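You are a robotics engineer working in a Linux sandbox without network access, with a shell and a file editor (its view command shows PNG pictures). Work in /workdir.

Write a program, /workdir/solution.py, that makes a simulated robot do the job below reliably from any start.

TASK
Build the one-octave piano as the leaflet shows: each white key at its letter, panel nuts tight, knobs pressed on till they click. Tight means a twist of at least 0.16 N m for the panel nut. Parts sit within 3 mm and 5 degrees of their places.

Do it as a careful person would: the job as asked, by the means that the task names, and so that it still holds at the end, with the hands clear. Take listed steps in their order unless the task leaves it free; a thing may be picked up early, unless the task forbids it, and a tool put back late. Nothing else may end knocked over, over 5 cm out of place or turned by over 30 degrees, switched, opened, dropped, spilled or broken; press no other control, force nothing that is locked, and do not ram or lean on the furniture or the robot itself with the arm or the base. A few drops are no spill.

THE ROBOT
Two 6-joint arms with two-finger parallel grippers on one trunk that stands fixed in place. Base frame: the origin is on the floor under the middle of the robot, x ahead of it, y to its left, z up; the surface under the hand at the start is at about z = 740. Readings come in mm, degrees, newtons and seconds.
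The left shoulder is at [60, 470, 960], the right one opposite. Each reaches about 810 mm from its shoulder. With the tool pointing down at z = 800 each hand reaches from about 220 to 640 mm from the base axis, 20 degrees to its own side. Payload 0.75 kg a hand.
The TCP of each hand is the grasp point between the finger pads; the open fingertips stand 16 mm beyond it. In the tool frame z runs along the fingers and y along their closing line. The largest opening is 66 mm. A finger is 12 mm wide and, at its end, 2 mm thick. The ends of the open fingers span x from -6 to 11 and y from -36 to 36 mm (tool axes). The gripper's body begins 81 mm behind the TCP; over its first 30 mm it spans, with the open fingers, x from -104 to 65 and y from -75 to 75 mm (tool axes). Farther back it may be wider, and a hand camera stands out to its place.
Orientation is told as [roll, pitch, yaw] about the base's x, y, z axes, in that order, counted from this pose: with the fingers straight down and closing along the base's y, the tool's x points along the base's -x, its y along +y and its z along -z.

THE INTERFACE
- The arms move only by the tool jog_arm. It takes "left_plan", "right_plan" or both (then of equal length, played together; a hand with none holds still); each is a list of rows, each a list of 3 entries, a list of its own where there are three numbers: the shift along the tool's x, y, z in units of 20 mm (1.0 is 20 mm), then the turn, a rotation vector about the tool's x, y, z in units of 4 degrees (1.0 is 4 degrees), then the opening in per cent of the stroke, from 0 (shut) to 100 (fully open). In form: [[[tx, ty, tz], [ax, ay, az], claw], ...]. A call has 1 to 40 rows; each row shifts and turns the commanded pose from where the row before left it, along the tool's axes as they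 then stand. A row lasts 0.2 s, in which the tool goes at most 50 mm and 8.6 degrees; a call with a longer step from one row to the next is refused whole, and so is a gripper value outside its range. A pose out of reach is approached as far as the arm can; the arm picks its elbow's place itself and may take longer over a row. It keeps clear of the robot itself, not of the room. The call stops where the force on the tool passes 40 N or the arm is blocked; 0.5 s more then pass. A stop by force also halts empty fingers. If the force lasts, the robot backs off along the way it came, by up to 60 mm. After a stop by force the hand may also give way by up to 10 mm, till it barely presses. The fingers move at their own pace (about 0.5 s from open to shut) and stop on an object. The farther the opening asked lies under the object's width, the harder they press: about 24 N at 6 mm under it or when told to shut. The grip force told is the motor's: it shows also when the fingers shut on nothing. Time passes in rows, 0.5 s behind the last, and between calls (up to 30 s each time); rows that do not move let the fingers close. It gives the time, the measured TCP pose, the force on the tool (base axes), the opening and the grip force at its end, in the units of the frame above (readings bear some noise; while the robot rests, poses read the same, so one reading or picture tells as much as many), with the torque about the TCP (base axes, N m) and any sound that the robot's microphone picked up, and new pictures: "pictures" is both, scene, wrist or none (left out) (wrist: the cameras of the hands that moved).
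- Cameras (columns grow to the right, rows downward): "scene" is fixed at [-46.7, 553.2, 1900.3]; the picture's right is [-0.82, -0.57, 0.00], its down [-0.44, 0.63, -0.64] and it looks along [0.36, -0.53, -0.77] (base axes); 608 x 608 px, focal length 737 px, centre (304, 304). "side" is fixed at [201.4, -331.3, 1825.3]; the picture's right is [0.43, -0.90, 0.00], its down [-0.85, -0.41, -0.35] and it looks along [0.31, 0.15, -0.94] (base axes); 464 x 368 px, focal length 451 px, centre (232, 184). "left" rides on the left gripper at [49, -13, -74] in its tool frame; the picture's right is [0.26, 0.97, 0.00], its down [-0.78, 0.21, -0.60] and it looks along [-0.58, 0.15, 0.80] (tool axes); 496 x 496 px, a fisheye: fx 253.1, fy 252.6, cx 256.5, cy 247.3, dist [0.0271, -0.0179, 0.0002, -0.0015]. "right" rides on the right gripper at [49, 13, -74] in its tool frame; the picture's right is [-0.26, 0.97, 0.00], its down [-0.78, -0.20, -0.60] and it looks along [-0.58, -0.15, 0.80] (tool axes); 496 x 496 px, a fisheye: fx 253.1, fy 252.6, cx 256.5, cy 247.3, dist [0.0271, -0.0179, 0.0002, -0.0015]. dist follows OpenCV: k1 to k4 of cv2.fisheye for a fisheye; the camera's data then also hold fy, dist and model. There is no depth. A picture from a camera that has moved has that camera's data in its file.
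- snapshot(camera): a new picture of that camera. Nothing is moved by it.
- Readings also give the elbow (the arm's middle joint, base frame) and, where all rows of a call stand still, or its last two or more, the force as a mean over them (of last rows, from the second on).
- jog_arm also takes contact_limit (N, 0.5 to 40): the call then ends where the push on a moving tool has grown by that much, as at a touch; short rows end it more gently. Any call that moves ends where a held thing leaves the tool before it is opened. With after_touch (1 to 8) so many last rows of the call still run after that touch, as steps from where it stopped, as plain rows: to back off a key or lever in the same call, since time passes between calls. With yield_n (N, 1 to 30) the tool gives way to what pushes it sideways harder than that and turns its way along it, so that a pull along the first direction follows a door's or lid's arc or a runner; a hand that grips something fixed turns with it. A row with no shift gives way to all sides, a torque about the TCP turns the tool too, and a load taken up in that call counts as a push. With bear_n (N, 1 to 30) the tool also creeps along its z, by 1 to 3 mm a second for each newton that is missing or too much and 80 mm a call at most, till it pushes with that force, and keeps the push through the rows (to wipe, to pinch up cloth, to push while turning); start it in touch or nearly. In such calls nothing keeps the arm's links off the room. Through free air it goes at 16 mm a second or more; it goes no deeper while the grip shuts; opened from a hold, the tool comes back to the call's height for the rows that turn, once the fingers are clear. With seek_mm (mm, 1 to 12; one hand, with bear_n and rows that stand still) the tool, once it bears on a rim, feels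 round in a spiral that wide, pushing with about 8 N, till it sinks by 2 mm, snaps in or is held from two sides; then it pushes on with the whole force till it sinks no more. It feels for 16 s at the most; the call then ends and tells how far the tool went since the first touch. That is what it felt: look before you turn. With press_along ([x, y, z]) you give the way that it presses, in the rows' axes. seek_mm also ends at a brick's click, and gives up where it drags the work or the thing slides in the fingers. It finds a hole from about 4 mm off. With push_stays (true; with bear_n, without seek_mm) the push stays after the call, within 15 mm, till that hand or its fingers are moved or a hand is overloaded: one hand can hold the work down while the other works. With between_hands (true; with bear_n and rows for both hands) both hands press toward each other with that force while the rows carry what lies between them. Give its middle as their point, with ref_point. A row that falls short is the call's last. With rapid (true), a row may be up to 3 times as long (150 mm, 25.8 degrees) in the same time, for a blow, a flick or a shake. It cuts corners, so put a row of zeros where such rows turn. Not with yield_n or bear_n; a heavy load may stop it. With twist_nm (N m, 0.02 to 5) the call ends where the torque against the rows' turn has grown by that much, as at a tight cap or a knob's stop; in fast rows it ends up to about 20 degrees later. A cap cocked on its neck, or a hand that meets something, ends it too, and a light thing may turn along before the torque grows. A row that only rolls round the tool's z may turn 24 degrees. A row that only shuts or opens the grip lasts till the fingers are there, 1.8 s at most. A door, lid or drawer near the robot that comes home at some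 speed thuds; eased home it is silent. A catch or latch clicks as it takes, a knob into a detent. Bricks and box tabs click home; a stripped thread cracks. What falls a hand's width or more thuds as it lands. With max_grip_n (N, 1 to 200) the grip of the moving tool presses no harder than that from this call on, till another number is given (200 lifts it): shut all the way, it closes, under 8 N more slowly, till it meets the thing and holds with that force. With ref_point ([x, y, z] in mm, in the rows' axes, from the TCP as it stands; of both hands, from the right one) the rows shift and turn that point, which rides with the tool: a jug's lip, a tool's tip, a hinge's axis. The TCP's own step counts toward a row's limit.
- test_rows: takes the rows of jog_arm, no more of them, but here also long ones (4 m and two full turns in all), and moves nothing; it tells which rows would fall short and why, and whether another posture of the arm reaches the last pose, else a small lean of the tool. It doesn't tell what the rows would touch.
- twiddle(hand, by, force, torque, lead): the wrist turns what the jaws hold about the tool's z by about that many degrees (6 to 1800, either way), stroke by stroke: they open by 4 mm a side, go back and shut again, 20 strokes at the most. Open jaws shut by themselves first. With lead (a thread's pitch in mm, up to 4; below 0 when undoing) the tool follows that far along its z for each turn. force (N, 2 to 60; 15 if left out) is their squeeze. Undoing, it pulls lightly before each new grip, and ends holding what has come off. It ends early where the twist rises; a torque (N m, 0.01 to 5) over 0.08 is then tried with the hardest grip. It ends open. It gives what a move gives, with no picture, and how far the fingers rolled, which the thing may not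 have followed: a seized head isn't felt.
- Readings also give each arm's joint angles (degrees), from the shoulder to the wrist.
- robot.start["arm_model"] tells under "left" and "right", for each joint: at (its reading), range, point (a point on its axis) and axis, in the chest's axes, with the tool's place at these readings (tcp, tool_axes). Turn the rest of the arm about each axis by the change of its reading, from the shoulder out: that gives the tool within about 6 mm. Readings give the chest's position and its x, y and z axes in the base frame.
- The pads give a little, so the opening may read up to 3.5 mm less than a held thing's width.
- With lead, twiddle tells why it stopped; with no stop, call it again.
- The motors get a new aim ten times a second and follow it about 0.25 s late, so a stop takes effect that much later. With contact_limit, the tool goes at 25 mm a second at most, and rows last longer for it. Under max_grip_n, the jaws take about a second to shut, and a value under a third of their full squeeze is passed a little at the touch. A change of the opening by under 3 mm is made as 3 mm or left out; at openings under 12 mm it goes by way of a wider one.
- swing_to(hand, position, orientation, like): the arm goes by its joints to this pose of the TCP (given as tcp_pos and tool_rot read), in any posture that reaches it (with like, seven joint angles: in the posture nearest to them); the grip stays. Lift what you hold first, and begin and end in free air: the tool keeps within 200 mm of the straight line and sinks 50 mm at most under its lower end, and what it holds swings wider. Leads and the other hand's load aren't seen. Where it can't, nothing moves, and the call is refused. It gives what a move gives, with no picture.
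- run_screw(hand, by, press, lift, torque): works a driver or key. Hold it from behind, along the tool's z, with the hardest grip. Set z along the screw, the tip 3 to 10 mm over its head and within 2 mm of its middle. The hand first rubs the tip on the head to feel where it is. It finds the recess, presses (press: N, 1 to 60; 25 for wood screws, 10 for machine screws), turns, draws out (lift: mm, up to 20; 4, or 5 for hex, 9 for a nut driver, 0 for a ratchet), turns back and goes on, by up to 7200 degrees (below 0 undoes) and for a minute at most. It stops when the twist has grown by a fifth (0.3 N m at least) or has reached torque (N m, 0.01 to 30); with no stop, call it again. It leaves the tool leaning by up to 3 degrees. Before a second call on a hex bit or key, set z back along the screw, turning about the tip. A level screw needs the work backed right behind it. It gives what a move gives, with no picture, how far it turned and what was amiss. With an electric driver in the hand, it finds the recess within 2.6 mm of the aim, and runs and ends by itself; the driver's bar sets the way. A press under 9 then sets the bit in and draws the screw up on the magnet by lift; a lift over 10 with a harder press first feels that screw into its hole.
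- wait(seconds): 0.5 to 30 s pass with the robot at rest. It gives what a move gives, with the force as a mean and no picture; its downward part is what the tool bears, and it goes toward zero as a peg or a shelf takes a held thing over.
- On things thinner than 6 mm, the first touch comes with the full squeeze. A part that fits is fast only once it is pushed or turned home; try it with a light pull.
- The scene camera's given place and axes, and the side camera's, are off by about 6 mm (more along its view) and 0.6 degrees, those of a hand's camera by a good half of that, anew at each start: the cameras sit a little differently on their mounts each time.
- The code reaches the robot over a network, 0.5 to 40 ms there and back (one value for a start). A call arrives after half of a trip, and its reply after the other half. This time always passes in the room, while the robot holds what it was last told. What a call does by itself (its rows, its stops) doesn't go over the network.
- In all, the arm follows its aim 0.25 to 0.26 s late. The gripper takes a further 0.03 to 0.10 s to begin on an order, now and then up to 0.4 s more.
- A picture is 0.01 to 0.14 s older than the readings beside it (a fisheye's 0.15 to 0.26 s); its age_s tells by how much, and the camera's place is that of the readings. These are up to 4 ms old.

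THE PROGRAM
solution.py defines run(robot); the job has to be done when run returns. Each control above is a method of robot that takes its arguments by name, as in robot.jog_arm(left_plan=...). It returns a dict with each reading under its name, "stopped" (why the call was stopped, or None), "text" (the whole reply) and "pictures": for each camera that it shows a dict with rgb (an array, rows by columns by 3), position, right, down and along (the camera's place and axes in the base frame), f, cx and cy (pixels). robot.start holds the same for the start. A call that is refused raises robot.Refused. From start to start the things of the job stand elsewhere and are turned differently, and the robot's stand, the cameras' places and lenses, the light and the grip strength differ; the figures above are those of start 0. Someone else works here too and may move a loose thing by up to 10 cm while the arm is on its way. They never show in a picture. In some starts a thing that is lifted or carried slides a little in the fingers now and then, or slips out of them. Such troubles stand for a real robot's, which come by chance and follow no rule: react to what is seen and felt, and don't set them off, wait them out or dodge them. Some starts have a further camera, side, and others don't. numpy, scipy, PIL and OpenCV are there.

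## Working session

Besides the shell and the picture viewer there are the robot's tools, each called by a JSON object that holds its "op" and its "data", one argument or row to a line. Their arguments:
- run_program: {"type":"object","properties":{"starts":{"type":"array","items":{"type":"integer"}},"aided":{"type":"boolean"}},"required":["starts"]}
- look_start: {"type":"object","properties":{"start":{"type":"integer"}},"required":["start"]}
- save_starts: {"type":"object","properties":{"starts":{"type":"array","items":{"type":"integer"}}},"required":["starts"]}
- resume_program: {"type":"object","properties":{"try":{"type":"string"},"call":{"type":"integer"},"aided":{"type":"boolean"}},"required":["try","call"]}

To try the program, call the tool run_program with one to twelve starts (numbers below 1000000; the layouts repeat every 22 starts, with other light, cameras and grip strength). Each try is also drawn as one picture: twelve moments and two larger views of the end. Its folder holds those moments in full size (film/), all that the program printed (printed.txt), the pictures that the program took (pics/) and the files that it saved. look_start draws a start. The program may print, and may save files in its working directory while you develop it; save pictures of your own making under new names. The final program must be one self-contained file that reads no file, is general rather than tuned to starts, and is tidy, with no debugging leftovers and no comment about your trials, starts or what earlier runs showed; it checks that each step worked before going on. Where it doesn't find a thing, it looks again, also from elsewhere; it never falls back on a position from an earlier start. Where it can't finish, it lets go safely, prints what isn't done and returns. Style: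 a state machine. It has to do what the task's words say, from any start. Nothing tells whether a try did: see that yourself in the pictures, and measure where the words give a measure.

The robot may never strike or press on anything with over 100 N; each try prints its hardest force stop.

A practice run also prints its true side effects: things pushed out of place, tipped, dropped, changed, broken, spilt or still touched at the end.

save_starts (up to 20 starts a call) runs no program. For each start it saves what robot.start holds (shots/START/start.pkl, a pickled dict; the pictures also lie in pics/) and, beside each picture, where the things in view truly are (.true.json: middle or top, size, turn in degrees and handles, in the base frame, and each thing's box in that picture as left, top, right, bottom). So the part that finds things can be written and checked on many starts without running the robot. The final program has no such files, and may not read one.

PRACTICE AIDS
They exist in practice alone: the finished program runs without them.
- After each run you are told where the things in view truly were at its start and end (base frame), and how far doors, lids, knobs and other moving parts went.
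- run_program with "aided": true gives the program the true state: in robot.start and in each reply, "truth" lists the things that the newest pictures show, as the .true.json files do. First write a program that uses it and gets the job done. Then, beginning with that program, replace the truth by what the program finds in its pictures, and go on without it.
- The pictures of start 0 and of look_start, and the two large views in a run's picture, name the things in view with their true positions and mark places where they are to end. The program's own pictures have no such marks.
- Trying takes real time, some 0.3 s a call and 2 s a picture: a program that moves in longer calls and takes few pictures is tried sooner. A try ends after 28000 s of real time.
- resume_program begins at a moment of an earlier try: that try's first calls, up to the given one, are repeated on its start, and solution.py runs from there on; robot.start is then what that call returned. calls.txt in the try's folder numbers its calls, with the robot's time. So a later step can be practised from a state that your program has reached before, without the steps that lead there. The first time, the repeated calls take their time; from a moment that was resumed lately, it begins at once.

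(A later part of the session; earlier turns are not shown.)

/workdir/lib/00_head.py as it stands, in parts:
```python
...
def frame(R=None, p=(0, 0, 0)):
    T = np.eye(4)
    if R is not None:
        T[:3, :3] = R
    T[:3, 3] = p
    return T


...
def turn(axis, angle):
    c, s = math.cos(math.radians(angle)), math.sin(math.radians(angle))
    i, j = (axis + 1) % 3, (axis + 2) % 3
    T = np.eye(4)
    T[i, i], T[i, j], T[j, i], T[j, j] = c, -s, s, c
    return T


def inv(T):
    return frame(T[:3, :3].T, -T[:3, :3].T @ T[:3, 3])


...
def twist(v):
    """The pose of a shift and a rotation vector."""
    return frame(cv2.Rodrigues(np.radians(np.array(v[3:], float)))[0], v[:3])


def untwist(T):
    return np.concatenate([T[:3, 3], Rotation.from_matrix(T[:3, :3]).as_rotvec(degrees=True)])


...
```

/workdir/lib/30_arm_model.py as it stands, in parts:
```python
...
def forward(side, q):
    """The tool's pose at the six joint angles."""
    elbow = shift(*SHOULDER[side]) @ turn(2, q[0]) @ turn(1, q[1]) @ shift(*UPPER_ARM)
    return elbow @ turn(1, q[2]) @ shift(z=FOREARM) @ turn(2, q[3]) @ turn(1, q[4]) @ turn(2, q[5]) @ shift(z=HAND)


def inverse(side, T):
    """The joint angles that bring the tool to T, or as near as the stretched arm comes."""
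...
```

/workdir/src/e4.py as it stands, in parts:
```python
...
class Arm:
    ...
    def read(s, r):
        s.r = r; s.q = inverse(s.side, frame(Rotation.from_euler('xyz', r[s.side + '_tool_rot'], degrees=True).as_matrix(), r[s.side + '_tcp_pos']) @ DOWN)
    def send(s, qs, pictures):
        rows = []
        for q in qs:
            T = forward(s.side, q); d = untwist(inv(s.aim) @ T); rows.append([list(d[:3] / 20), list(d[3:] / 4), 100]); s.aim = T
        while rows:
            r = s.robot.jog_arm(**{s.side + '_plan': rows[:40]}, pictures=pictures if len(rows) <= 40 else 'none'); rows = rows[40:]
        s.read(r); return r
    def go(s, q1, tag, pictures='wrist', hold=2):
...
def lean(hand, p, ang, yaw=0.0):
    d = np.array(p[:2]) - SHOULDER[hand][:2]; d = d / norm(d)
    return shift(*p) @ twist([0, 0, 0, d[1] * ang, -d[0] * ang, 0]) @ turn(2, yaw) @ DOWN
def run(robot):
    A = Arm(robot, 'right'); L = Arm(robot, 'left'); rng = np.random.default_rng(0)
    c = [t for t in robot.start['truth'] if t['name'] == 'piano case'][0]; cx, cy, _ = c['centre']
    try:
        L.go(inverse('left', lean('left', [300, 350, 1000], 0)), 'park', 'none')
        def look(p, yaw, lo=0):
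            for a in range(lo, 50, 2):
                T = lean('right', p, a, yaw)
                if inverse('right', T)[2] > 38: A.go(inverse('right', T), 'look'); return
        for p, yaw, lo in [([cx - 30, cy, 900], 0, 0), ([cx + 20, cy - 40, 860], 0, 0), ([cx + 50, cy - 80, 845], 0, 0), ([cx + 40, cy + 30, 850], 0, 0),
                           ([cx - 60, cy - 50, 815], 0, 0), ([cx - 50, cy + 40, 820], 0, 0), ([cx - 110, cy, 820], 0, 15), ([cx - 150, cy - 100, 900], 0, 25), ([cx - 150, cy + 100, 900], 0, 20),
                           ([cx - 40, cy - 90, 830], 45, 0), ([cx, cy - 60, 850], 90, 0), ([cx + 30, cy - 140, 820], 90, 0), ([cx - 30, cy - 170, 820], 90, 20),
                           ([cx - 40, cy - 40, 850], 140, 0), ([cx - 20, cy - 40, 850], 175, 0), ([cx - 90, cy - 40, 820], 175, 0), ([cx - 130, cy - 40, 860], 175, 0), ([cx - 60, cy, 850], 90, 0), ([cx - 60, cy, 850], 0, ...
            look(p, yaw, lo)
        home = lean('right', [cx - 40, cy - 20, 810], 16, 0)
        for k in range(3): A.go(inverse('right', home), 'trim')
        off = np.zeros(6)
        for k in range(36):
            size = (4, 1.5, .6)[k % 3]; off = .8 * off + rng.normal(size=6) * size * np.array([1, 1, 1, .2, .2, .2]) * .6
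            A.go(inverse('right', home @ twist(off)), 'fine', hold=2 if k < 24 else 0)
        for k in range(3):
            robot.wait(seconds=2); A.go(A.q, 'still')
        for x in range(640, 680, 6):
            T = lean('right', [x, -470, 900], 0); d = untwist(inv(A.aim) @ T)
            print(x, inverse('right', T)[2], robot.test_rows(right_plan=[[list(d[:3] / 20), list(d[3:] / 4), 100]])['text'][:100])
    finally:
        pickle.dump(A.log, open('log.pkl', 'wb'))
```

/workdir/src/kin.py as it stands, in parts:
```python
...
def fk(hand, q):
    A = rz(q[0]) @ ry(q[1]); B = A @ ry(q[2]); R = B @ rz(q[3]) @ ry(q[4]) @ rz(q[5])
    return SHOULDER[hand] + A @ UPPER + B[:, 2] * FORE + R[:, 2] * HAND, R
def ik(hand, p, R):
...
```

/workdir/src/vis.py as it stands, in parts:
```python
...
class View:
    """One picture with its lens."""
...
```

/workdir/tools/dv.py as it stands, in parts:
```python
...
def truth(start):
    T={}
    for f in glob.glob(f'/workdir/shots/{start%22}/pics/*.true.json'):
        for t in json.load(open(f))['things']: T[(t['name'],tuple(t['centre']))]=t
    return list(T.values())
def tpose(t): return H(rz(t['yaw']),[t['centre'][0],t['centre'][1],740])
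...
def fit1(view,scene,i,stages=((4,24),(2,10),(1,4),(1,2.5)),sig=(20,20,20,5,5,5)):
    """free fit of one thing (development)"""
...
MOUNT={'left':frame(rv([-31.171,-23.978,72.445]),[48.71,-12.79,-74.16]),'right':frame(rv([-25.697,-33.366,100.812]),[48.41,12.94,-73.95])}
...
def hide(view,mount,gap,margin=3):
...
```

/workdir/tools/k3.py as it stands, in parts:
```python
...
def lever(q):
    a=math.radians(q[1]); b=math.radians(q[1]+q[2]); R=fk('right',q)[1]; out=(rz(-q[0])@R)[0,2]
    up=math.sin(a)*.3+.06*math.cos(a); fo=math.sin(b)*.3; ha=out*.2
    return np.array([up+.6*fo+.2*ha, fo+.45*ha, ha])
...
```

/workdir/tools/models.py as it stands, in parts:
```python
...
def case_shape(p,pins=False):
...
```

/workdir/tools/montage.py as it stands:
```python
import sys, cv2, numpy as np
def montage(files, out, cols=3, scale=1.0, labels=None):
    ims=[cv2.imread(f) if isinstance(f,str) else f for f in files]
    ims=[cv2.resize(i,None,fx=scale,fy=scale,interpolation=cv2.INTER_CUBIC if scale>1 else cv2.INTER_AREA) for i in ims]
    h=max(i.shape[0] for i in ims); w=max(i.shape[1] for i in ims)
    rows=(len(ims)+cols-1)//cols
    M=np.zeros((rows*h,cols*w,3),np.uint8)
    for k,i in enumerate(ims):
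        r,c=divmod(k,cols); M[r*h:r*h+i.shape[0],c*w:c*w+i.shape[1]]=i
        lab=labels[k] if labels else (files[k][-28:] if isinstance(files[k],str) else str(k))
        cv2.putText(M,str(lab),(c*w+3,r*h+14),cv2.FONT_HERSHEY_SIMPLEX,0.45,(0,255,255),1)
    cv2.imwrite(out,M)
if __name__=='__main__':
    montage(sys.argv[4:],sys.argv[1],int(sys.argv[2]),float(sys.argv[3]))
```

```bash
cd /workdir; cat > tools/k5.py <<'E'
exec(open('/workdir/tools/dv.py').read()); exec(open('/workdir/tools/models.py').read())
from scipy.optimize import least_squares
W,m,M0=pickle.load(open('tmp/finger.pkl','rb')); p,Ts=pickle.load(open('tmp/c4.pkl','rb')); sh=case_shape(p); rng=np.random.default_rng(1); data={}
for s in (2,4):
    L=pickle.load(open(f'runs/006_start{s}/log.pkl','rb')); Tc=tpose([t for t in truth(s) if t['name']=='piano case'][0]); rows=[]; mount=MOUNT['right']@twist(m[2*s+1]); corr=twist([0,0,-4,0,0,-4])
    for tag,q0,q1,push,q,r in L:
        v=View(r['pictures']['right']); hide(v,mount,66); pp,R=fk('right',q); tool=frame(R,pp); best=None
        for tr in range(20):
            T,sc,pr=fit1(v,[(sh,inv(tool@corr@twist((tr>0)*rng.normal(size=6)*[6,6,5,2,2,1])@mount)@Tc)],0,stages=((4,24),(3,14),(2,8),(1,4),(1,2.5)))
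            if best is None or sc>best[0]: best=(sc,T)
            if best[0]>0.66: break
        if best[0]>.6: corr=inv(tool)@Tc@inv(best[1])@inv(mount)
        rows.append((tag,q0,q1,push,q,best[1],best[0]))
    data[s]=(Tc,mount,rows)
pickle.dump(data,open('tmp/k5.pkl','wb'))
E
cat > tools/k6.py <<'E'
exec(open('/workdir/tools/k3.py').read().split('for s,(Tc,res)')[0])
data=pickle.load(open('tmp/k5.pkl','rb'))
for s,(Tc,mount,R_) in data.items():
    rows=[(q,np.sign(q-q0)*(np.abs(q-q0)>.3),T) for tag,q0,q1,push,q,T,sc in R_ if tag=='look' and sc>.6]
    for name,use in (('off',()),('grav',(0,)),('back',(1,)),('grav+back',(0,1)),('g+b+gain',(0,1,3))):
        def f(x):
            C=Tc@twist([x[6],x[7],0,0,0,x[8]]); r=[]
            for q,d,T in rows:
                qq=q+x[:6]
                if 0 in use: qq[[1,2,4]]+=x[15:18]*lever(q)
                if 1 in use: qq+=x[18:24]*d
                if 3 in use: qq+=x[30:36]*(q-[35,45,70,0,70,0])/100
                p,R=fk('right',qq); e=untwist(inv(frame(R,p))@C@inv(T)@inv(mount@twist(x[9:15]))); r.append(e/[1,1,1,.25,.25,.25])
            return np.r_[np.ravel(r),x[:6]/3,x[6:9]/.3,x[9:12]/.5,x[12:15]/.3,x[15:]/5]
        sol=least_squares(f,np.zeros(36),loss='soft_l1'); x=sol.x; r=f(x)[:6*len(rows)].reshape(-1,6)*[1,1,1,.25,.25,.25]
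        print(s,len(rows),name,'rms',r.std(0),'off',x[:6],*[x[a:b] for u,(a,b) in enumerate(((15,18),(18,24),(24,30),(30,36))) if u in use])
    F=[r for r in R_ if r[0] in('fine','still','trim')]; E=[];TT=[]
    for tag,q0,q1,push,q,T,sc in F:
        P=lambda q:frame(*fk('right',q)[::-1]); true=Tc@inv(T)@inv(mount)
        E.append(np.r_[untwist(inv(P(q1))@P(q)),untwist(inv(P(q))@true)]); TT.append(np.r_[q1-q0,q-q0,ik('right',true[:3,3],true[:3,:3])-q])
    E=np.array(E); TT=np.array(TT)
    print('read-goal rms: first24',np.sqrt((E[9:27,:6]**2).mean(0)),'nohold',np.sqrt((E[27:39,:6]**2).mean(0))); print('true-read std',E[3:,6:].std(0))
    if s==4:
      for t in TT[9:21]: print(t[:6],t[6:12],t[12:]-TT[:,12:].mean(0))
      print(TT[-3:,6:12])
E
python tools/k5.py; python tools/k6.py
```

```text
2 22 off rms [0.53 0.58 0.79 0.15 0.15 0.1 ] off [ 0.44  0.17 -0.76 -1.41  1.32 -2.05]
2 22 grav rms [0.45 0.46 0.62 0.17 0.14 0.1 ] off [ 0.43 -0.41  0.38 -1.41  1.4  -2.03] [ 1.46 -4.57  4.67]
2 22 back rms [0.49 0.57 0.78 0.16 0.14 0.09] off [ 0.43  0.22 -0.91 -1.41  1.41 -2.03] [-0.    0.04  0.08  0.01 -0.    0.01]
2 22 grav+back rms [0.42 0.44 0.62 0.17 0.13 0.09] off [ 0.43 -0.34 -0.01 -1.41  1.44 -2.03] [ 1.37 -3.46  4.94] [-0.    0.03  0.07  0.    0.05  0.01]
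2 22 g+b+gain rms [0.35 0.37 0.6  0.17 0.14 0.09] off [ 0.4   0.2  -1.01 -1.41  1.62 -2.08] [ 0.34 -0.59  1.52] [ 0.01  0.01  0.02 -0.    0.01 -0.01] [-0.42  1.19  0.82 -0.39 -0.1   0.  ]
read-goal rms: first24 [1.08 0.65 0.87 0.13 0.15 0.15] nohold [1.05 0.89 1.45 0.11 0.12 0.17]
true-read std [0.23 0.22 0.16 0.07 0.07 0.09]
4 22 off rms [0.52 0.58 0.66 0.17 0.14 0.07] off [ 0.95  0.37 -1.04 -2.81  2.77 -2.15]
4 22 grav rms [0.51 0.58 0.58 0.19 0.13 0.07] off [ 0.91  0.19  0.04 -2.82  2.9  -2.13] [ 0.79 -4.9   3.08]
4 22 back rms [0.49 0.62 0.64 0.17 0.14 0.07] off [ 0.93  0.44 -1.17 -2.81  2.82 -2.14] [-0.01  0.01  0.05 -0.    0.02  0.01]
4 22 grav+back rms [0.47 0.56 0.57 0.2  0.13 0.07] off [ 0.89  0.25 -0.09 -2.81  2.93 -2.14] [ 0.79 -4.77  3.84] [-0.02  0.01  0.04 -0.    0.06  0.01]
4 22 g+b+gain rms [0.51 0.53 0.85 0.21 0.14 0.06] off [ 0.7   0.34 -2.33 -2.79  3.61 -2.18] [ 2.1  -0.92  2.87] [-0.    0.03  0.02 -0.01  0.03 -0.01] [-0.68  1.28  2.19 -0.29  1.19 -0.01]
read-goal rms: first24 [0.84 0.97 0.85 0.1  0.17 0.16] nohold [1.11 0.69 2.14 0.16 0.23 0.14]
true-read std [0.24 0.3  0.17 0.1  0.08 0.06]
[ 0.07  0.48 -0.54 -1.21 -0.03  1.71] [-0.05  0.33 -0.26 -1.18 -0.51  1.66] [ 0.01 -0.04  0.01  0.02  0.02  0.  ]
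[ 0.07  0.14 -0.28  0.62  0.73 -0.28] [ 0.11 -0.1  -0.14  0.6   0.8  -0.43] [-0.02  0.03 -0.02 -0.01 -0.08 -0.09]
[-0.08  0.15  0.04  0.36 -0.21 -0.32] [-0.12  0.1   0.37  0.35 -0.37 -0.42] [-0.01 -0.04  0.03  0.03 -0.01 -0.07]
[ 0.08  0.48 -1.11 -0.67  0.23  0.13] [-0.    0.52 -1.25 -0.65  0.36  0.26] [ 0.01 -0.05  0.12 -0.01 -0.15  0.03]
[-0.19  0.05  0.26  0.53 -0.26 -0.91] [-0.05  0.08  0.32  0.6  -0.23 -1.  ] [ 0.03  0.05 -0.1   0.04  0.17 -0.02]
[-0.16 -0.2   0.22  0.34 -0.17 -0.22] [-0.16 -0.03 -0.02  0.3  -0.11 -0.08] [ 0.03  0.03 -0.02  0.17 -0.   -0.13]
[-0.18 -0.32  1.65  0.76 -1.86 -0.44] [-0.11 -0.35  1.76  0.65 -2.15 -0.04] [-0.01 -0.01 -0.03  0.04  0.11 -0.06]
[ 0.07  0.06 -0.51  0.15  0.7  -0.62] [ 0.09  0.19 -0.64  0.17  0.86 -0.76] [ 0.01  0.03 -0.08 -0.06  0.11  0.01]
[-0.02 -0.1  -0.19 -0.2   0.29  0.32] [ 0.02 -0.21 -0.15 -0.37  0.12  0.52] [ 0.   -0.04  0.13  0.14 -0.3  -0.02]
[ 0.11  0.22 -0.8   0.64  0.88  0.01] [ 0.09  0.06 -0.67  0.98  1.06 -0.3 ] [-0.    0.05 -0.09  0.03  0.03 -0.03]
[-0.19 -0.2   0.23  0.03 -0.13 -0.14] [-0.14 -0.19  0.09 -0.13 -0.15 -0.19] [ 0.01  0.01 -0.04 -0.02  0.11  0.04]
[-0.14 -0.06  0.29  0.12 -0.06 -0.12] [-0.27 -0.04  0.31  0.18 -0.1  -0.17] [ 0.01  0.    0.01 -0.08  0.01  0.27]
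[[-0.    0.06 -0.15 -0.08 -0.    0.04]
 [ 0.   -0.02 -0.01  0.    0.03 -0.  ]
 [-0.01  0.02 -0.1  -0.07  0.    0.03]]
```

```bash
cd /workdir; python - <<'E'
s=open('src/e4.py').read(); s=s[:s.index('def run(')]+'''
def run(robot):
    A = Arm(robot, 'right'); log = []
    home = inverse('right', lean('right', [480, -170, 850], 10, 0)); A.go(home, 'look', 'none'); A.go(home, 'look', 'none')
    base = home + A.sag; B = A.band
    def do(u, n=1):
        r = A.send([base + u * B] * n, 'none'); log.append((r['clock'], u * B, A.q - home, r['right_contact_force']))
    try:
        for u in np.r_[np.arange(0, 3, .12), np.arange(3, -3, -.12), np.arange(-3, 0, .12)]: do(u)
        for u in (3, 2, -3, -2, 1, 0.5):
            for k in range(4): do(u)
            for k in range(3): do(u, 10)
    finally:
        pickle.dump(log, open('log.pkl', 'wb'))
'''
open('src/e5.py','w').write(s)
E
cat lib/00_head.py lib/30_arm_model.py src/e5.py > solution.py; python -c "import matplotlib; print(matplotlib.__version__)"
```

```text
Traceback (most recent call last):
  File "<string>", line 1, in <module>
    import matplotlib; print(matplotlib.__version__)
    ^^^^^^^^^^^^^^^^^
ModuleNotFoundError: No module named 'matplotlib'
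```

{"op": "run_program", "data": {
  "starts": [4]
}}

```text
start 4: the program crashed; ended at 100 s after 117 calls; force stops 0; side effects: none; picture: runs/007_start4/film.png
truly, at the start (base frame, mm): piano case middle [574.0, -155.0, 773.0], turned -95.0 degrees; contact board middle [422.0, -157.0, 745.0], turned -93.0 degrees; white piano key middle [548.0, -359.0, 752.0], turned -86.0 degrees; white piano key middle [391.0, 23.0, 752.0], turned -95.0 degrees; white piano key middle [538.0, 139.0, 752.0], turned -91.0 degrees; white piano key middle [546.0, -316.0, 752.0], turned -91.0 degrees; white piano key middle [398.0, -377.0, 752.0], turned -70.0 degrees; white piano key middle [565.0, 222.0, 752.0], turned 47.0 degrees; white piano key middle [352.0, -290.0, 752.0], turned -93.0 degrees; wide piano key middle [630.0, 38.0, 752.0], turned -79.0 degrees; black piano key middle [548.0, 96.0, 752.0], turned -99.0 degrees; black piano key middle [365.0, 86.0, 752.0], turned 84.0 degrees; black piano key middle [574.0, -448.0, 752.0], turned 43.0 degrees; black piano key middle [395.0, 167.0, 752.0], turned -118.0 degrees; black piano key middle [530.0, -545.0, 752.0], turned 172.0 degrees; top panel middle [316.0, -128.0, 758.0], turned -94.0 degrees
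truly, at the end (base frame, mm): piano case middle [574.0, -155.0, 773.0], turned -95.0 degrees; contact board middle [422.0, -157.0, 745.0], turned -93.0 degrees; white piano key middle [548.0, -359.0, 752.0], turned -86.0 degrees; white piano key middle [391.0, 23.0, 752.0], turned -95.0 degrees; white piano key middle [538.0, 139.0, 752.0], turned -91.0 degrees; white piano key middle [546.0, -316.0, 752.0], turned -91.0 degrees; white piano key middle [398.0, -377.0, 752.0], turned -70.0 degrees; white piano key middle [565.0, 222.0, 752.0], turned 47.0 degrees; white piano key middle [352.0, -290.0, 752.0], turned -93.0 degrees; wide piano key middle [630.0, 38.0, 752.0], turned -79.0 degrees; black piano key middle [548.0, 96.0, 752.0], turned -99.0 degrees; black piano key middle [365.0, 86.0, 752.0], turned 84.0 degrees; black piano key middle [574.0, -448.0, 752.0], turned 43.0 degrees; black piano key middle [395.0, 167.0, 752.0], turned -118.0 degrees; black piano key middle [530.0, -545.0, 752.0], turned 172.0 degrees; top panel middle [316.0, -128.0, 758.0], turned -94.0 degrees
Traceback (most recent call last):
  File "solution.py", line 160, in run
    for k in range(4): do(u)
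                       ~~^^^
  File "solution.py", line 156, in do
    r = A.send([base + u * B] * n, 'none'); log.append((r['clock'], u * B, A.q - home, r['right_contact_force']))
  File "solution.py", line 132, in send
    r = s.robot.jog_arm(**{s.side + '_plan': rows[:40]}, pictures=pictures if len(rows) <= 40 else 'none'); rows = rows[40:]
Refused: row 1 steps farther than a row can; nothing moved
```

```bash
cd /workdir; cat > tools/plot.py <<'E'
import cv2,numpy as np
def plot(series,w=480,h=330,title=''):
    im=np.full((h,w,3),255,np.uint8); X=np.concatenate([s[0] for s in series]); Y=np.concatenate([s[1] for s in series])
    x0,x1,y0,y1=X.min(),X.max()+1e-9,Y.min(),Y.max()+1e-9; f=lambda x,y:(int(35+(x-x0)/(x1-x0)*(w-45)),int(h-20-(y-y0)/(y1-y0)*(h-35)))
    for v in np.linspace(0,1,5):
        cv2.line(im,f(x0,y0+v*(y1-y0)),f(x1,y0+v*(y1-y0)),(225,225,225)); cv2.putText(im,'%.2f'%(y0+v*(y1-y0)),(0,f(x0,y0+v*(y1-y0))[1]),0,.35,0); cv2.putText(im,'%.2f'%(x0+v*(x1-x0)),(f(x0+v*(x1-x0),0)[0]-14,h-5),0,.35,0)
    for (x,y),c in zip(series,[(200,0,0),(0,0,220),(0,150,0),(0,140,200),(150,0,150),(0,0,0)]):
        p=[f(*v) for v in zip(x,y)]; cv2.polylines(im,[np.array(p)],False,c,1,cv2.LINE_AA)
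        for q in p: cv2.circle(im,q,2,c,-1)
    cv2.putText(im,title,(50,14),0,.45,0); return im
E
python - <<'E'
exec(open('tools/dv.py').read()); from plot import plot
L=pickle.load(open('runs/007_start4/log.pkl','rb')); t,u,q,F=[np.array(x) for x in zip(*L)]
montage([plot([(u[:100,j],q[:100,j])],title='joint %d'%j) for j in range(6)],'tmp/m.png',3,labels=[' ']*6)
for k in range(99,len(t)): print('%.1f'%t[k],u[k],q[k])
E
```

```text
79.5 [-0.02 -0.1  -0.07 -0.04 -0.05 -0.04] [-0.21 -0.83 -0.19 -0.38  0.3   0.01]
80.3 [0.51 2.55 1.65 0.9  1.35 0.9 ] [0.31 1.95 0.8  0.59 1.54 0.66]
81.0 [0.51 2.55 1.65 0.9  1.35 0.9 ] [0.38 1.98 1.03 0.63 1.5  0.71]
81.7 [0.51 2.55 1.65 0.9  1.35 0.9 ] [0.39 1.96 1.11 0.63 1.44 0.72]
82.4 [0.51 2.55 1.65 0.9  1.35 0.9 ] [0.39 1.95 1.16 0.63 1.39 0.71]
84.9 [0.51 2.55 1.65 0.9  1.35 0.9 ] [0.4  1.97 1.21 0.61 1.47 0.75]
87.4 [0.51 2.55 1.65 0.9  1.35 0.9 ] [0.39 2.   1.23 0.68 1.49 0.7 ]
89.9 [0.51 2.55 1.65 0.9  1.35 0.9 ] [0.42 2.1  1.19 0.58 1.49 0.79]
90.8 [0.34 1.7  1.1  0.6  0.9  0.6 ] [0.39 2.   1.09 0.38 1.45 0.76]
91.5 [0.34 1.7  1.1  0.6  0.9  0.6 ] [0.4  1.99 1.08 0.4  1.33 0.75]
92.2 [0.34 1.7  1.1  0.6  0.9  0.6 ] [0.39 2.01 1.01 0.4  1.39 0.74]
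92.9 [0.34 1.7  1.1  0.6  0.9  0.6 ] [0.42 1.99 1.   0.33 1.34 0.81]
95.4 [0.34 1.7  1.1  0.6  0.9  0.6 ] [0.39 1.99 0.89 0.43 1.39 0.72]
97.9 [0.34 1.7  1.1  0.6  0.9  0.6 ] [0.39 1.92 0.93 0.45 1.28 0.7 ]
100.4 [0.34 1.7  1.1  0.6  0.9  0.6 ] [0.38 1.93 0.82 0.45 1.38 0.69]
```

View /workdir/tmp/m.png

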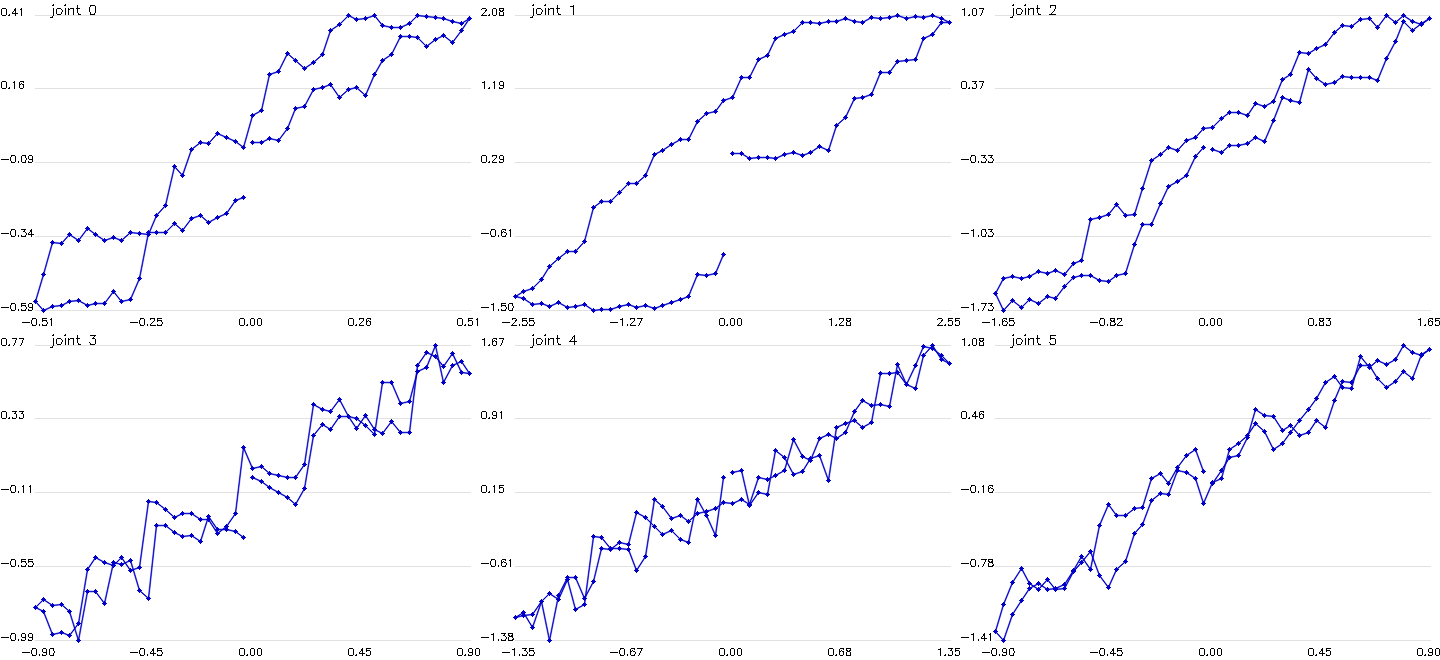

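```bash
cd /workdir; python - <<'E'
exec(open('lib/00_head.py').read()+open('lib/30_arm_model.py').read()+open('src/e4.py').read())
import sys; sys.path.insert(0,'tools'); from plot import plot; from montage import montage
L=pickle.load(open('runs/007_start4/log.pkl','rb')); t,u,q,F=[np.array(x) for x in zip(*L)]
home = inverse('right', lean('right', [480, -170, 850], 10, 0)); sag=np.array([0, -.35, 0, 0, -.3, 0.])
H=forward('right',home); B=turn(2,home[0])
def d(q):
    T=forward('right',q); return np.r_[B[:3,:3].T@(T[:3,3]-H[:3,3]), B[:3,:3].T@Rotation.from_matrix(T[:3,:3]@H[:3,:3].T).as_rotvec(degrees=True)]
C=np.array([d(home+sag+x) for x in u]); M=np.array([d(home+x) for x in q]); k=np.arange(len(u))
montage([plot([(k,C[:,j]),(k,M[:,j])],title='rad tan z rrad rtan rz'.split()[j]) for j in range(6)],'tmp/m.png',3,labels=[' ']*6)
E
```

```text
(no output)
```

View /workdir/tmp/m.png

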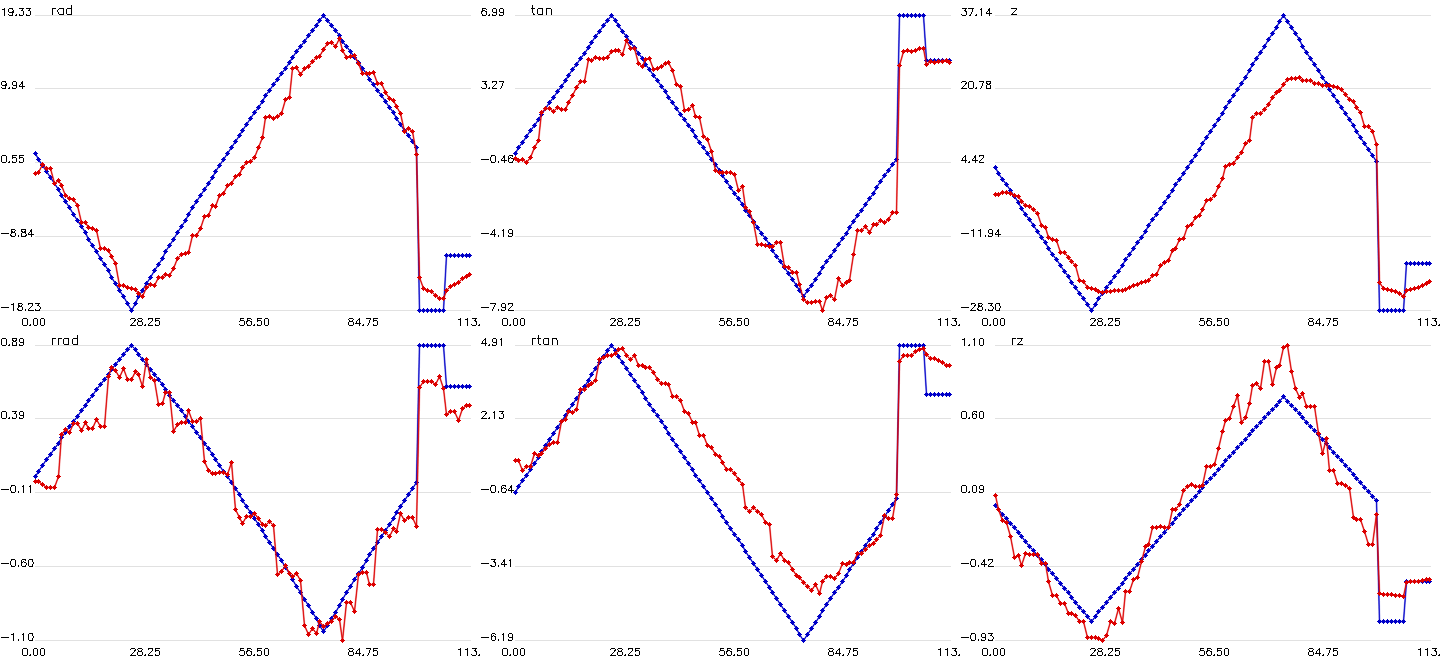

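```bash
cd /workdir; ls -la . lib src tools; cat lib/00_head.py lib/10_shapes.py
```

```text
.:
total 52
drwxr-xr-x 11 agent agent 4096 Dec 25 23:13 .
drwxr-xr-x 22 root  root  4096 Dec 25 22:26 ..
drwxr-xr-x  2 agent agent 4096 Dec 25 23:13 lib
drwxr-xr-x  2 agent agent 4096 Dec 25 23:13 old
drwxr-xr-x  2 agent agent 4096 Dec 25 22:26 pics
drwxr-xr-x 11 agent agent 4096 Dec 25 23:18 runs
drwxr-xr-x 42 agent agent 4096 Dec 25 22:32 shots
-rw-r--r--  1 agent agent 6311 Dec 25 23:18 solution.py
drwxr-xr-x  2 agent agent 4096 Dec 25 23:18 src
drwxr-xr-x  3 agent agent 4096 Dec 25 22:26 start0
drwxr-xr-x  2 agent agent 4096 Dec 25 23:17 tmp
drwxr-xr-x  2 agent agent 4096 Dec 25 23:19 tools

lib:
total 28
drwxr-xr-x  2 agent agent 4096 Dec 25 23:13 .
drwxr-xr-x 11 agent agent 4096 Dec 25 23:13 ..
-rw-r--r--  1 agent agent 2134 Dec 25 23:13 00_head.py
-rw-r--r--  1 agent agent 6787 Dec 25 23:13 10_shapes.py
-rw-r--r--  1 agent agent 4050 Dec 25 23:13 15_kit.py
-rw-r--r--  1 agent agent 1793 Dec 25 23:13 30_arm_model.py

src:
total 52
drwxr-xr-x  2 agent agent  4096 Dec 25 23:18 .
drwxr-xr-x 11 agent agent  4096 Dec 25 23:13 ..
-rw-r--r--  1 agent agent  2244 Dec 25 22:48 base.py
-rw-r--r--  1 agent agent  1351 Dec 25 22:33 e1.py
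-rw-r--r--  1 agent agent   878 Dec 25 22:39 e2.py
-rw-r--r--  1 agent agent  3708 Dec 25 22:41 e3.py
-rw-r--r--  1 agent agent  3880 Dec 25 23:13 e4.py
-rw-r--r--  1 agent agent  2384 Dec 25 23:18 e5.py
-rw-r--r--  1 agent agent  1307 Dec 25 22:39 kin.py
-rw-r--r--  1 agent agent 15101 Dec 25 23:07 vis.py

tools:
total 116
drwxr-xr-x  2 agent agent 4096 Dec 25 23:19 .
drwxr-xr-x 11 agent agent 4096 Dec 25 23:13 ..
-rw-r--r--  1 agent agent 3750 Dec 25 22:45 ba0.py
-rw-r--r--  1 agent agent 3409 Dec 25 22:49 ba1.py
-rw-r--r--  1 agent agent 4012 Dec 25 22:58 ba2.py
-rw-r--r--  1 agent agent  988 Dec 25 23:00 c1.py
-rw-r--r--  1 agent agent  410 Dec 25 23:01 c2.py
-rw-r--r--  1 agent agent  724 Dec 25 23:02 c3.py
-rw-r--r--  1 agent agent 1071 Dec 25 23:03 c4.py
-rw-r--r--  1 agent agent 1163 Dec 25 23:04 c5.py
-rw-r--r--  1 agent agent 1216 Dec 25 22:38 chk_fk.py
-rw-r--r--  1 agent agent  309 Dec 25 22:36 crop.py
-rw-r--r--  1 agent agent 7414 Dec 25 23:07 dv.py
-rw-r--r--  1 agent agent  475 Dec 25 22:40 fric.py
-rw-r--r--  1 agent agent 1224 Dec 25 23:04 k1.py
-rw-r--r--  1 agent agent  524 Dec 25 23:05 k2.py
-rw-r--r--  1 agent agent 1927 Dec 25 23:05 k3.py
-rw-r--r--  1 agent agent  814 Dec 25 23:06 k4.py
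-rw-r--r--  1 agent agent 1092 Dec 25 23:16 k5.py
-rw-r--r--  1 agent agent 1756 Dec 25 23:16 k6.py
-rw-r--r--  1 agent agent 2070 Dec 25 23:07 m1.py
-rw-r--r--  1 agent agent 1466 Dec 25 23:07 m2.py
-rw-r--r--  1 agent agent 4247 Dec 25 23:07 models.py
-rw-r--r--  1 agent agent  826 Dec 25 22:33 montage.py
-rw-r--r--  1 agent agent  859 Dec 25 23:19 plot.py
-rw-r--r--  1 agent agent  687 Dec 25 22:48 t1.py
-rw-r--r--  1 agent agent  440 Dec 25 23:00 t2.py
"""Build the one-octave piano with two soft arms, steered by the hand cameras.

The program knows the shapes of the kit.  It finds them in the pictures of the hands, keeps
their poses and the errors of the arms in one Kalman filter, and closes every grasp and every
fit by looking again.  Lengths are mm and angles degrees; poses are 4 x 4 matrices.
"""
import itertools
import math
from collections import namedtuple

import cv2
import numpy as np
from numpy.lib.stride_tricks import sliding_window_view
from scipy.ndimage import gaussian_filter1d, uniform_filter1d
from scipy.optimize import least_squares
from scipy.spatial.transform import Rotation

TABLE_Z = 740.0


# ---------------------------------------------------------------- poses

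def frame(R=None, p=(0, 0, 0)):
    T = np.eye(4)
    if R is not None:
        T[:3, :3] = R
    T[:3, 3] = p
    return T


def shift(x=0.0, y=0.0, z=0.0):
    return frame(None, (x, y, z))


def turn(axis, angle):
    c, s = math.cos(math.radians(angle)), math.sin(math.radians(angle))
    i, j = (axis + 1) % 3, (axis + 2) % 3
    T = np.eye(4)
    T[i, i], T[i, j], T[j, i], T[j, j] = c, -s, s, c
    return T


def inv(T):
    return frame(T[:3, :3].T, -T[:3, :3].T @ T[:3, 3])


def apply(T, X):
    return np.asarray(X) @ T[:3, :3].T + T[:3, 3]


def twist(v):
    """The pose of a shift and a rotation vector."""
    return frame(cv2.Rodrigues(np.radians(np.array(v[3:], float)))[0], v[:3])


def untwist(T):
    return np.concatenate([T[:3, 3], Rotation.from_matrix(T[:3, :3]).as_rotvec(degrees=True)])


def adjoint(T):
    """Turns a small twist of the frame T into the same motion of the frame that T is given in."""
    R, A = T[:3, :3], np.zeros((6, 6))
    A[:3, :3] = A[3:, 3:] = R
    A[:3, 3:] = np.radians(np.cross(T[:3, 3], R.T).T)
    return A


def on_table(x, y, yaw, z=0.0):
    return shift(x, y, TABLE_Z + z) @ turn(2, yaw)


def yaw_of(T):
    return math.degrees(math.atan2(T[1, 0], T[0, 0]))


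def tilt_of(T):
    return math.degrees(math.acos(np.clip(T[2, 2], -1, 1)))


def norm(v, axis=-1):
    return np.linalg.norm(v, axis=axis)


DOWN = turn(1, 180)


# ---------------------------------------------------------------- shapes

PAINT = dict(table=(120, 124, 124), ivory=(205, 202, 188), ink=(45, 45, 48), black=(34, 34, 36), lead=(85, 90, 102),
             wood=(150, 102, 58), navy=(52, 62, 88), felt=(110, 38, 38), pot=(30, 85, 55), steel=(150, 155, 165),
             shaft=(95, 95, 105), white=(195, 195, 190), pcb=(45, 120, 68), rubber=(140, 140, 140), hole=(22, 24, 28),
             socket=(60, 58, 48), brass=(150, 118, 35), red=(170, 45, 42), yellow=(190, 155, 35), green=(40, 135, 72))
FACE_SHADE = np.array([0.58, 0.58, 0.58, 0.58, 0.3, 1.0])


class Shape:
    """A solid of boxes and upright posts, with painted strokes on its top faces."""

    def __init__(self, boxes=(), posts=(), strokes=(), pitch=2.5):
        self.boxes = np.array([b[:6] for b in boxes], np.float32).reshape(-1, 3, 2)
        self.posts = np.array([p[:5] for p in posts], np.float32).reshape(-1, 5)
        self.strokes = [(np.array(s[0], np.float32), s[1], s[2]) for s in strokes]
        self.paint = np.array([PAINT[s[-1]] for s in (*boxes, *posts, *strokes)], float)
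        corners = [self.boxes[:, :, 0], self.boxes[:, :, 1]]
        for sign, z in ((-1, 3), (1, 4)):
            corners.append(np.c_[self.posts[:, :2] + sign * self.posts[:, 2:3], self.posts[:, z]])
        self.lo, self.hi = np.vstack(corners).min(0), np.vstack(corners).max(0)
        self.edges = self.sample_edges(pitch)

    def sample_edges(self, pitch):
        """Rows of point, tangent, the normals of the two faces, post radius (outlines only), solid number."""
        out, axes = [], np.eye(3)

        def add(P, t, n1, n2, radius, solid):
            out.append(np.hstack([P] + [np.broadcast_to(v, (len(P), len(np.atleast_1d(v).T))) for v in (t, n1, n2, radius, solid)]))

        def spread(length):
            n = max(1, int(round(length / pitch)))
            return ((np.arange(n) + 0.5) / n)[:, None]

        for i, box in enumerate(self.boxes):
            flat = box[2, 1] - box[2, 0] < 0.2
            for a, b, c in ((0, 1, 2), (1, 0, 2), (2, 0, 1)):
                for sb, sc in ((0, 0), (0, 1), (1, 0), (1, 1)):
                    if not (flat and (a == 2 or sc == 0)):
                        start = axes[a] * box[a, 0] + axes[b] * box[b, sb] + axes[c] * box[c, sc]
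                        span = box[a, 1] - box[a, 0]
                        add(start + spread(span) * span * axes[a], axes[a], axes[b] * (2 * sb - 1), axes[c] * (2 * sc - 1), 0, i)
        for i, (x, y, r, z0, z1) in enumerate(self.posts, len(self.boxes)):
            a = 2 * np.pi * spread(max(8 * pitch, 4 * np.pi * r))
            out_dir, round_dir = np.c_[np.cos(a), np.sin(a), 0 * a], np.c_[-np.sin(a), np.cos(a), 0 * a]
            add([x, y, z1] + r * out_dir, round_dir, out_dir, axes[2], 0, i)
            if z1 - z0 > 0.2:
                add([x, y, z0] + r * out_dir, round_dir, out_dir, out_dir, 0, i)
                for side in (-r, r):
                    add([x, y, z0] + spread(2 * (z1 - z0)) * (z1 - z0) * axes[2], axes[2], 0 * axes[2], 0 * axes[2], side, i)
        for i, (lines, width, z) in enumerate(self.strokes, len(self.boxes) + len(self.posts)):
            for x0, y0, x1, y1 in lines:
                d = np.array([x1 - x0, y1 - y0, 0])
                add([x0, y0, z] + spread(1.5 * np.linalg.norm(d)) * d, d / np.linalg.norm(d), axes[2], axes[2], 0, i)
        return np.vstack(out)

    def outline(self, eye):
        """Edge points and tangents that may show from this eye point, and their row numbers."""
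        E = self.edges
        P, view = E[:, :3].copy(), eye - E[:, :3]
        rim = E[:, 12] != 0
        level = np.maximum(np.hypot(view[rim, 0], view[rim, 1]), 1e-6)[:, None]
        lean = np.clip(np.abs(E[rim, 12:13]) / level, 0, 1)
        toward = view[rim, :2] / level
        P[rim, :2] += E[rim, 12:13] * np.sqrt(1 - lean ** 2) * toward[:, ::-1] * (-1, 1) + np.abs(E[rim, 12:13]) * lean * toward
        keep = np.flatnonzero(rim | ((view * E[:, 6:9]).sum(1) > 0) | ((view * E[:, 9:12]).sum(1) > 0))
        return P[keep], E[keep, 3:6], keep

    def cast(self, eye, rays):
        """Distance to the first hit of each ray and the face that it hits (6 numbers a solid, top last)."""
        n, eye = len(rays), eye.astype(np.float32)
        far, face = np.full(n, np.inf, np.float32), np.zeros(n, int)
        D = np.where(np.abs(rays) < 1e-7, 1e-7, rays).astype(np.float32).T.copy()
        step = 1 / D

        def slab(lo, hi, step):
            a, b = (lo - eye)[:, None] * step, (hi - eye)[:, None] * step
            near = np.minimum(a, b)
            enter = near.max(0)
            return near, enter, (enter < np.maximum(a, b).min(0)) & (enter > 0)

        a, b = (self.lo - eye)[:, None] * step, (self.hi - eye)[:, None] * step
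        sel = np.flatnonzero(np.maximum(np.minimum(a, b).max(0), 0) < np.maximum(a, b).min(0))
        if not len(sel):
            return far, face
        D, step = D[:, sel], step[:, sel]
        t, f = far[sel], face[sel]
        for i, box in enumerate(self.boxes):
            near, enter, hit = slab(box[:, 0], box[:, 1], step)
            k = np.flatnonzero(hit & (enter < t))
            axis = near[:, k].argmax(0)
            t[k], f[k] = enter[k], 6 * i + 2 * axis + (D[axis, k] < 0)
        level = D[0] ** 2 + D[1] ** 2
        for i, (x, y, r, z0, z1) in enumerate(self.posts, len(self.boxes)):
            ex, ey = x - eye[0], y - eye[1]
            room = r * r * level - (ex * D[1] - ey * D[0]) ** 2
            k = np.flatnonzero(room > 0)
            mid, half = (ex * D[0, k] + ey * D[1, k]) / level[k], np.sqrt(room[k]) / level[k]
            a, b = (z0 - eye[2]) * step[2, k], (z1 - eye[2]) * step[2, k]
            cap = np.minimum(a, b)
            enter = np.maximum(mid - half, cap)
            hit = (enter < np.minimum(mid + half, np.maximum(a, b))) & (enter > 0) & (enter < t[k])
            t[k[hit]], f[k[hit]] = enter[hit], 6 * i + 5 * (cap >= mid - half)[hit]
        if self.strokes:
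            X = eye[:, None] + D * np.minimum(t, 1e4)
            for i, (lines, width, z) in enumerate(self.strokes, len(self.boxes) + len(self.posts)):
                lo, hi = lines.reshape(-1, 2).min(0) - width, lines.reshape(-1, 2).max(0) + width
                k = np.flatnonzero((np.abs(X[2] - z) < 0.05) & (X[0] > lo[0]) & (X[0] < hi[0]) & (X[1] > lo[1]) & (X[1] < hi[1]))
                f[k[stroke_distance(X[:2, k].T, lines) < width / 2]] = 6 * i + 5
        far[sel], face[sel] = t, f
        return far, face


def stroke_distance(X, lines):
    d, rel = lines[:, 2:] - lines[:, :2], X[:, None] - lines[:, :2]
    u = np.clip((rel * d).sum(2) / (d * d).sum(1), 0, 1)
    return np.linalg.norm(rel - u[..., None] * d, axis=2).min(1, initial=1e9)
```

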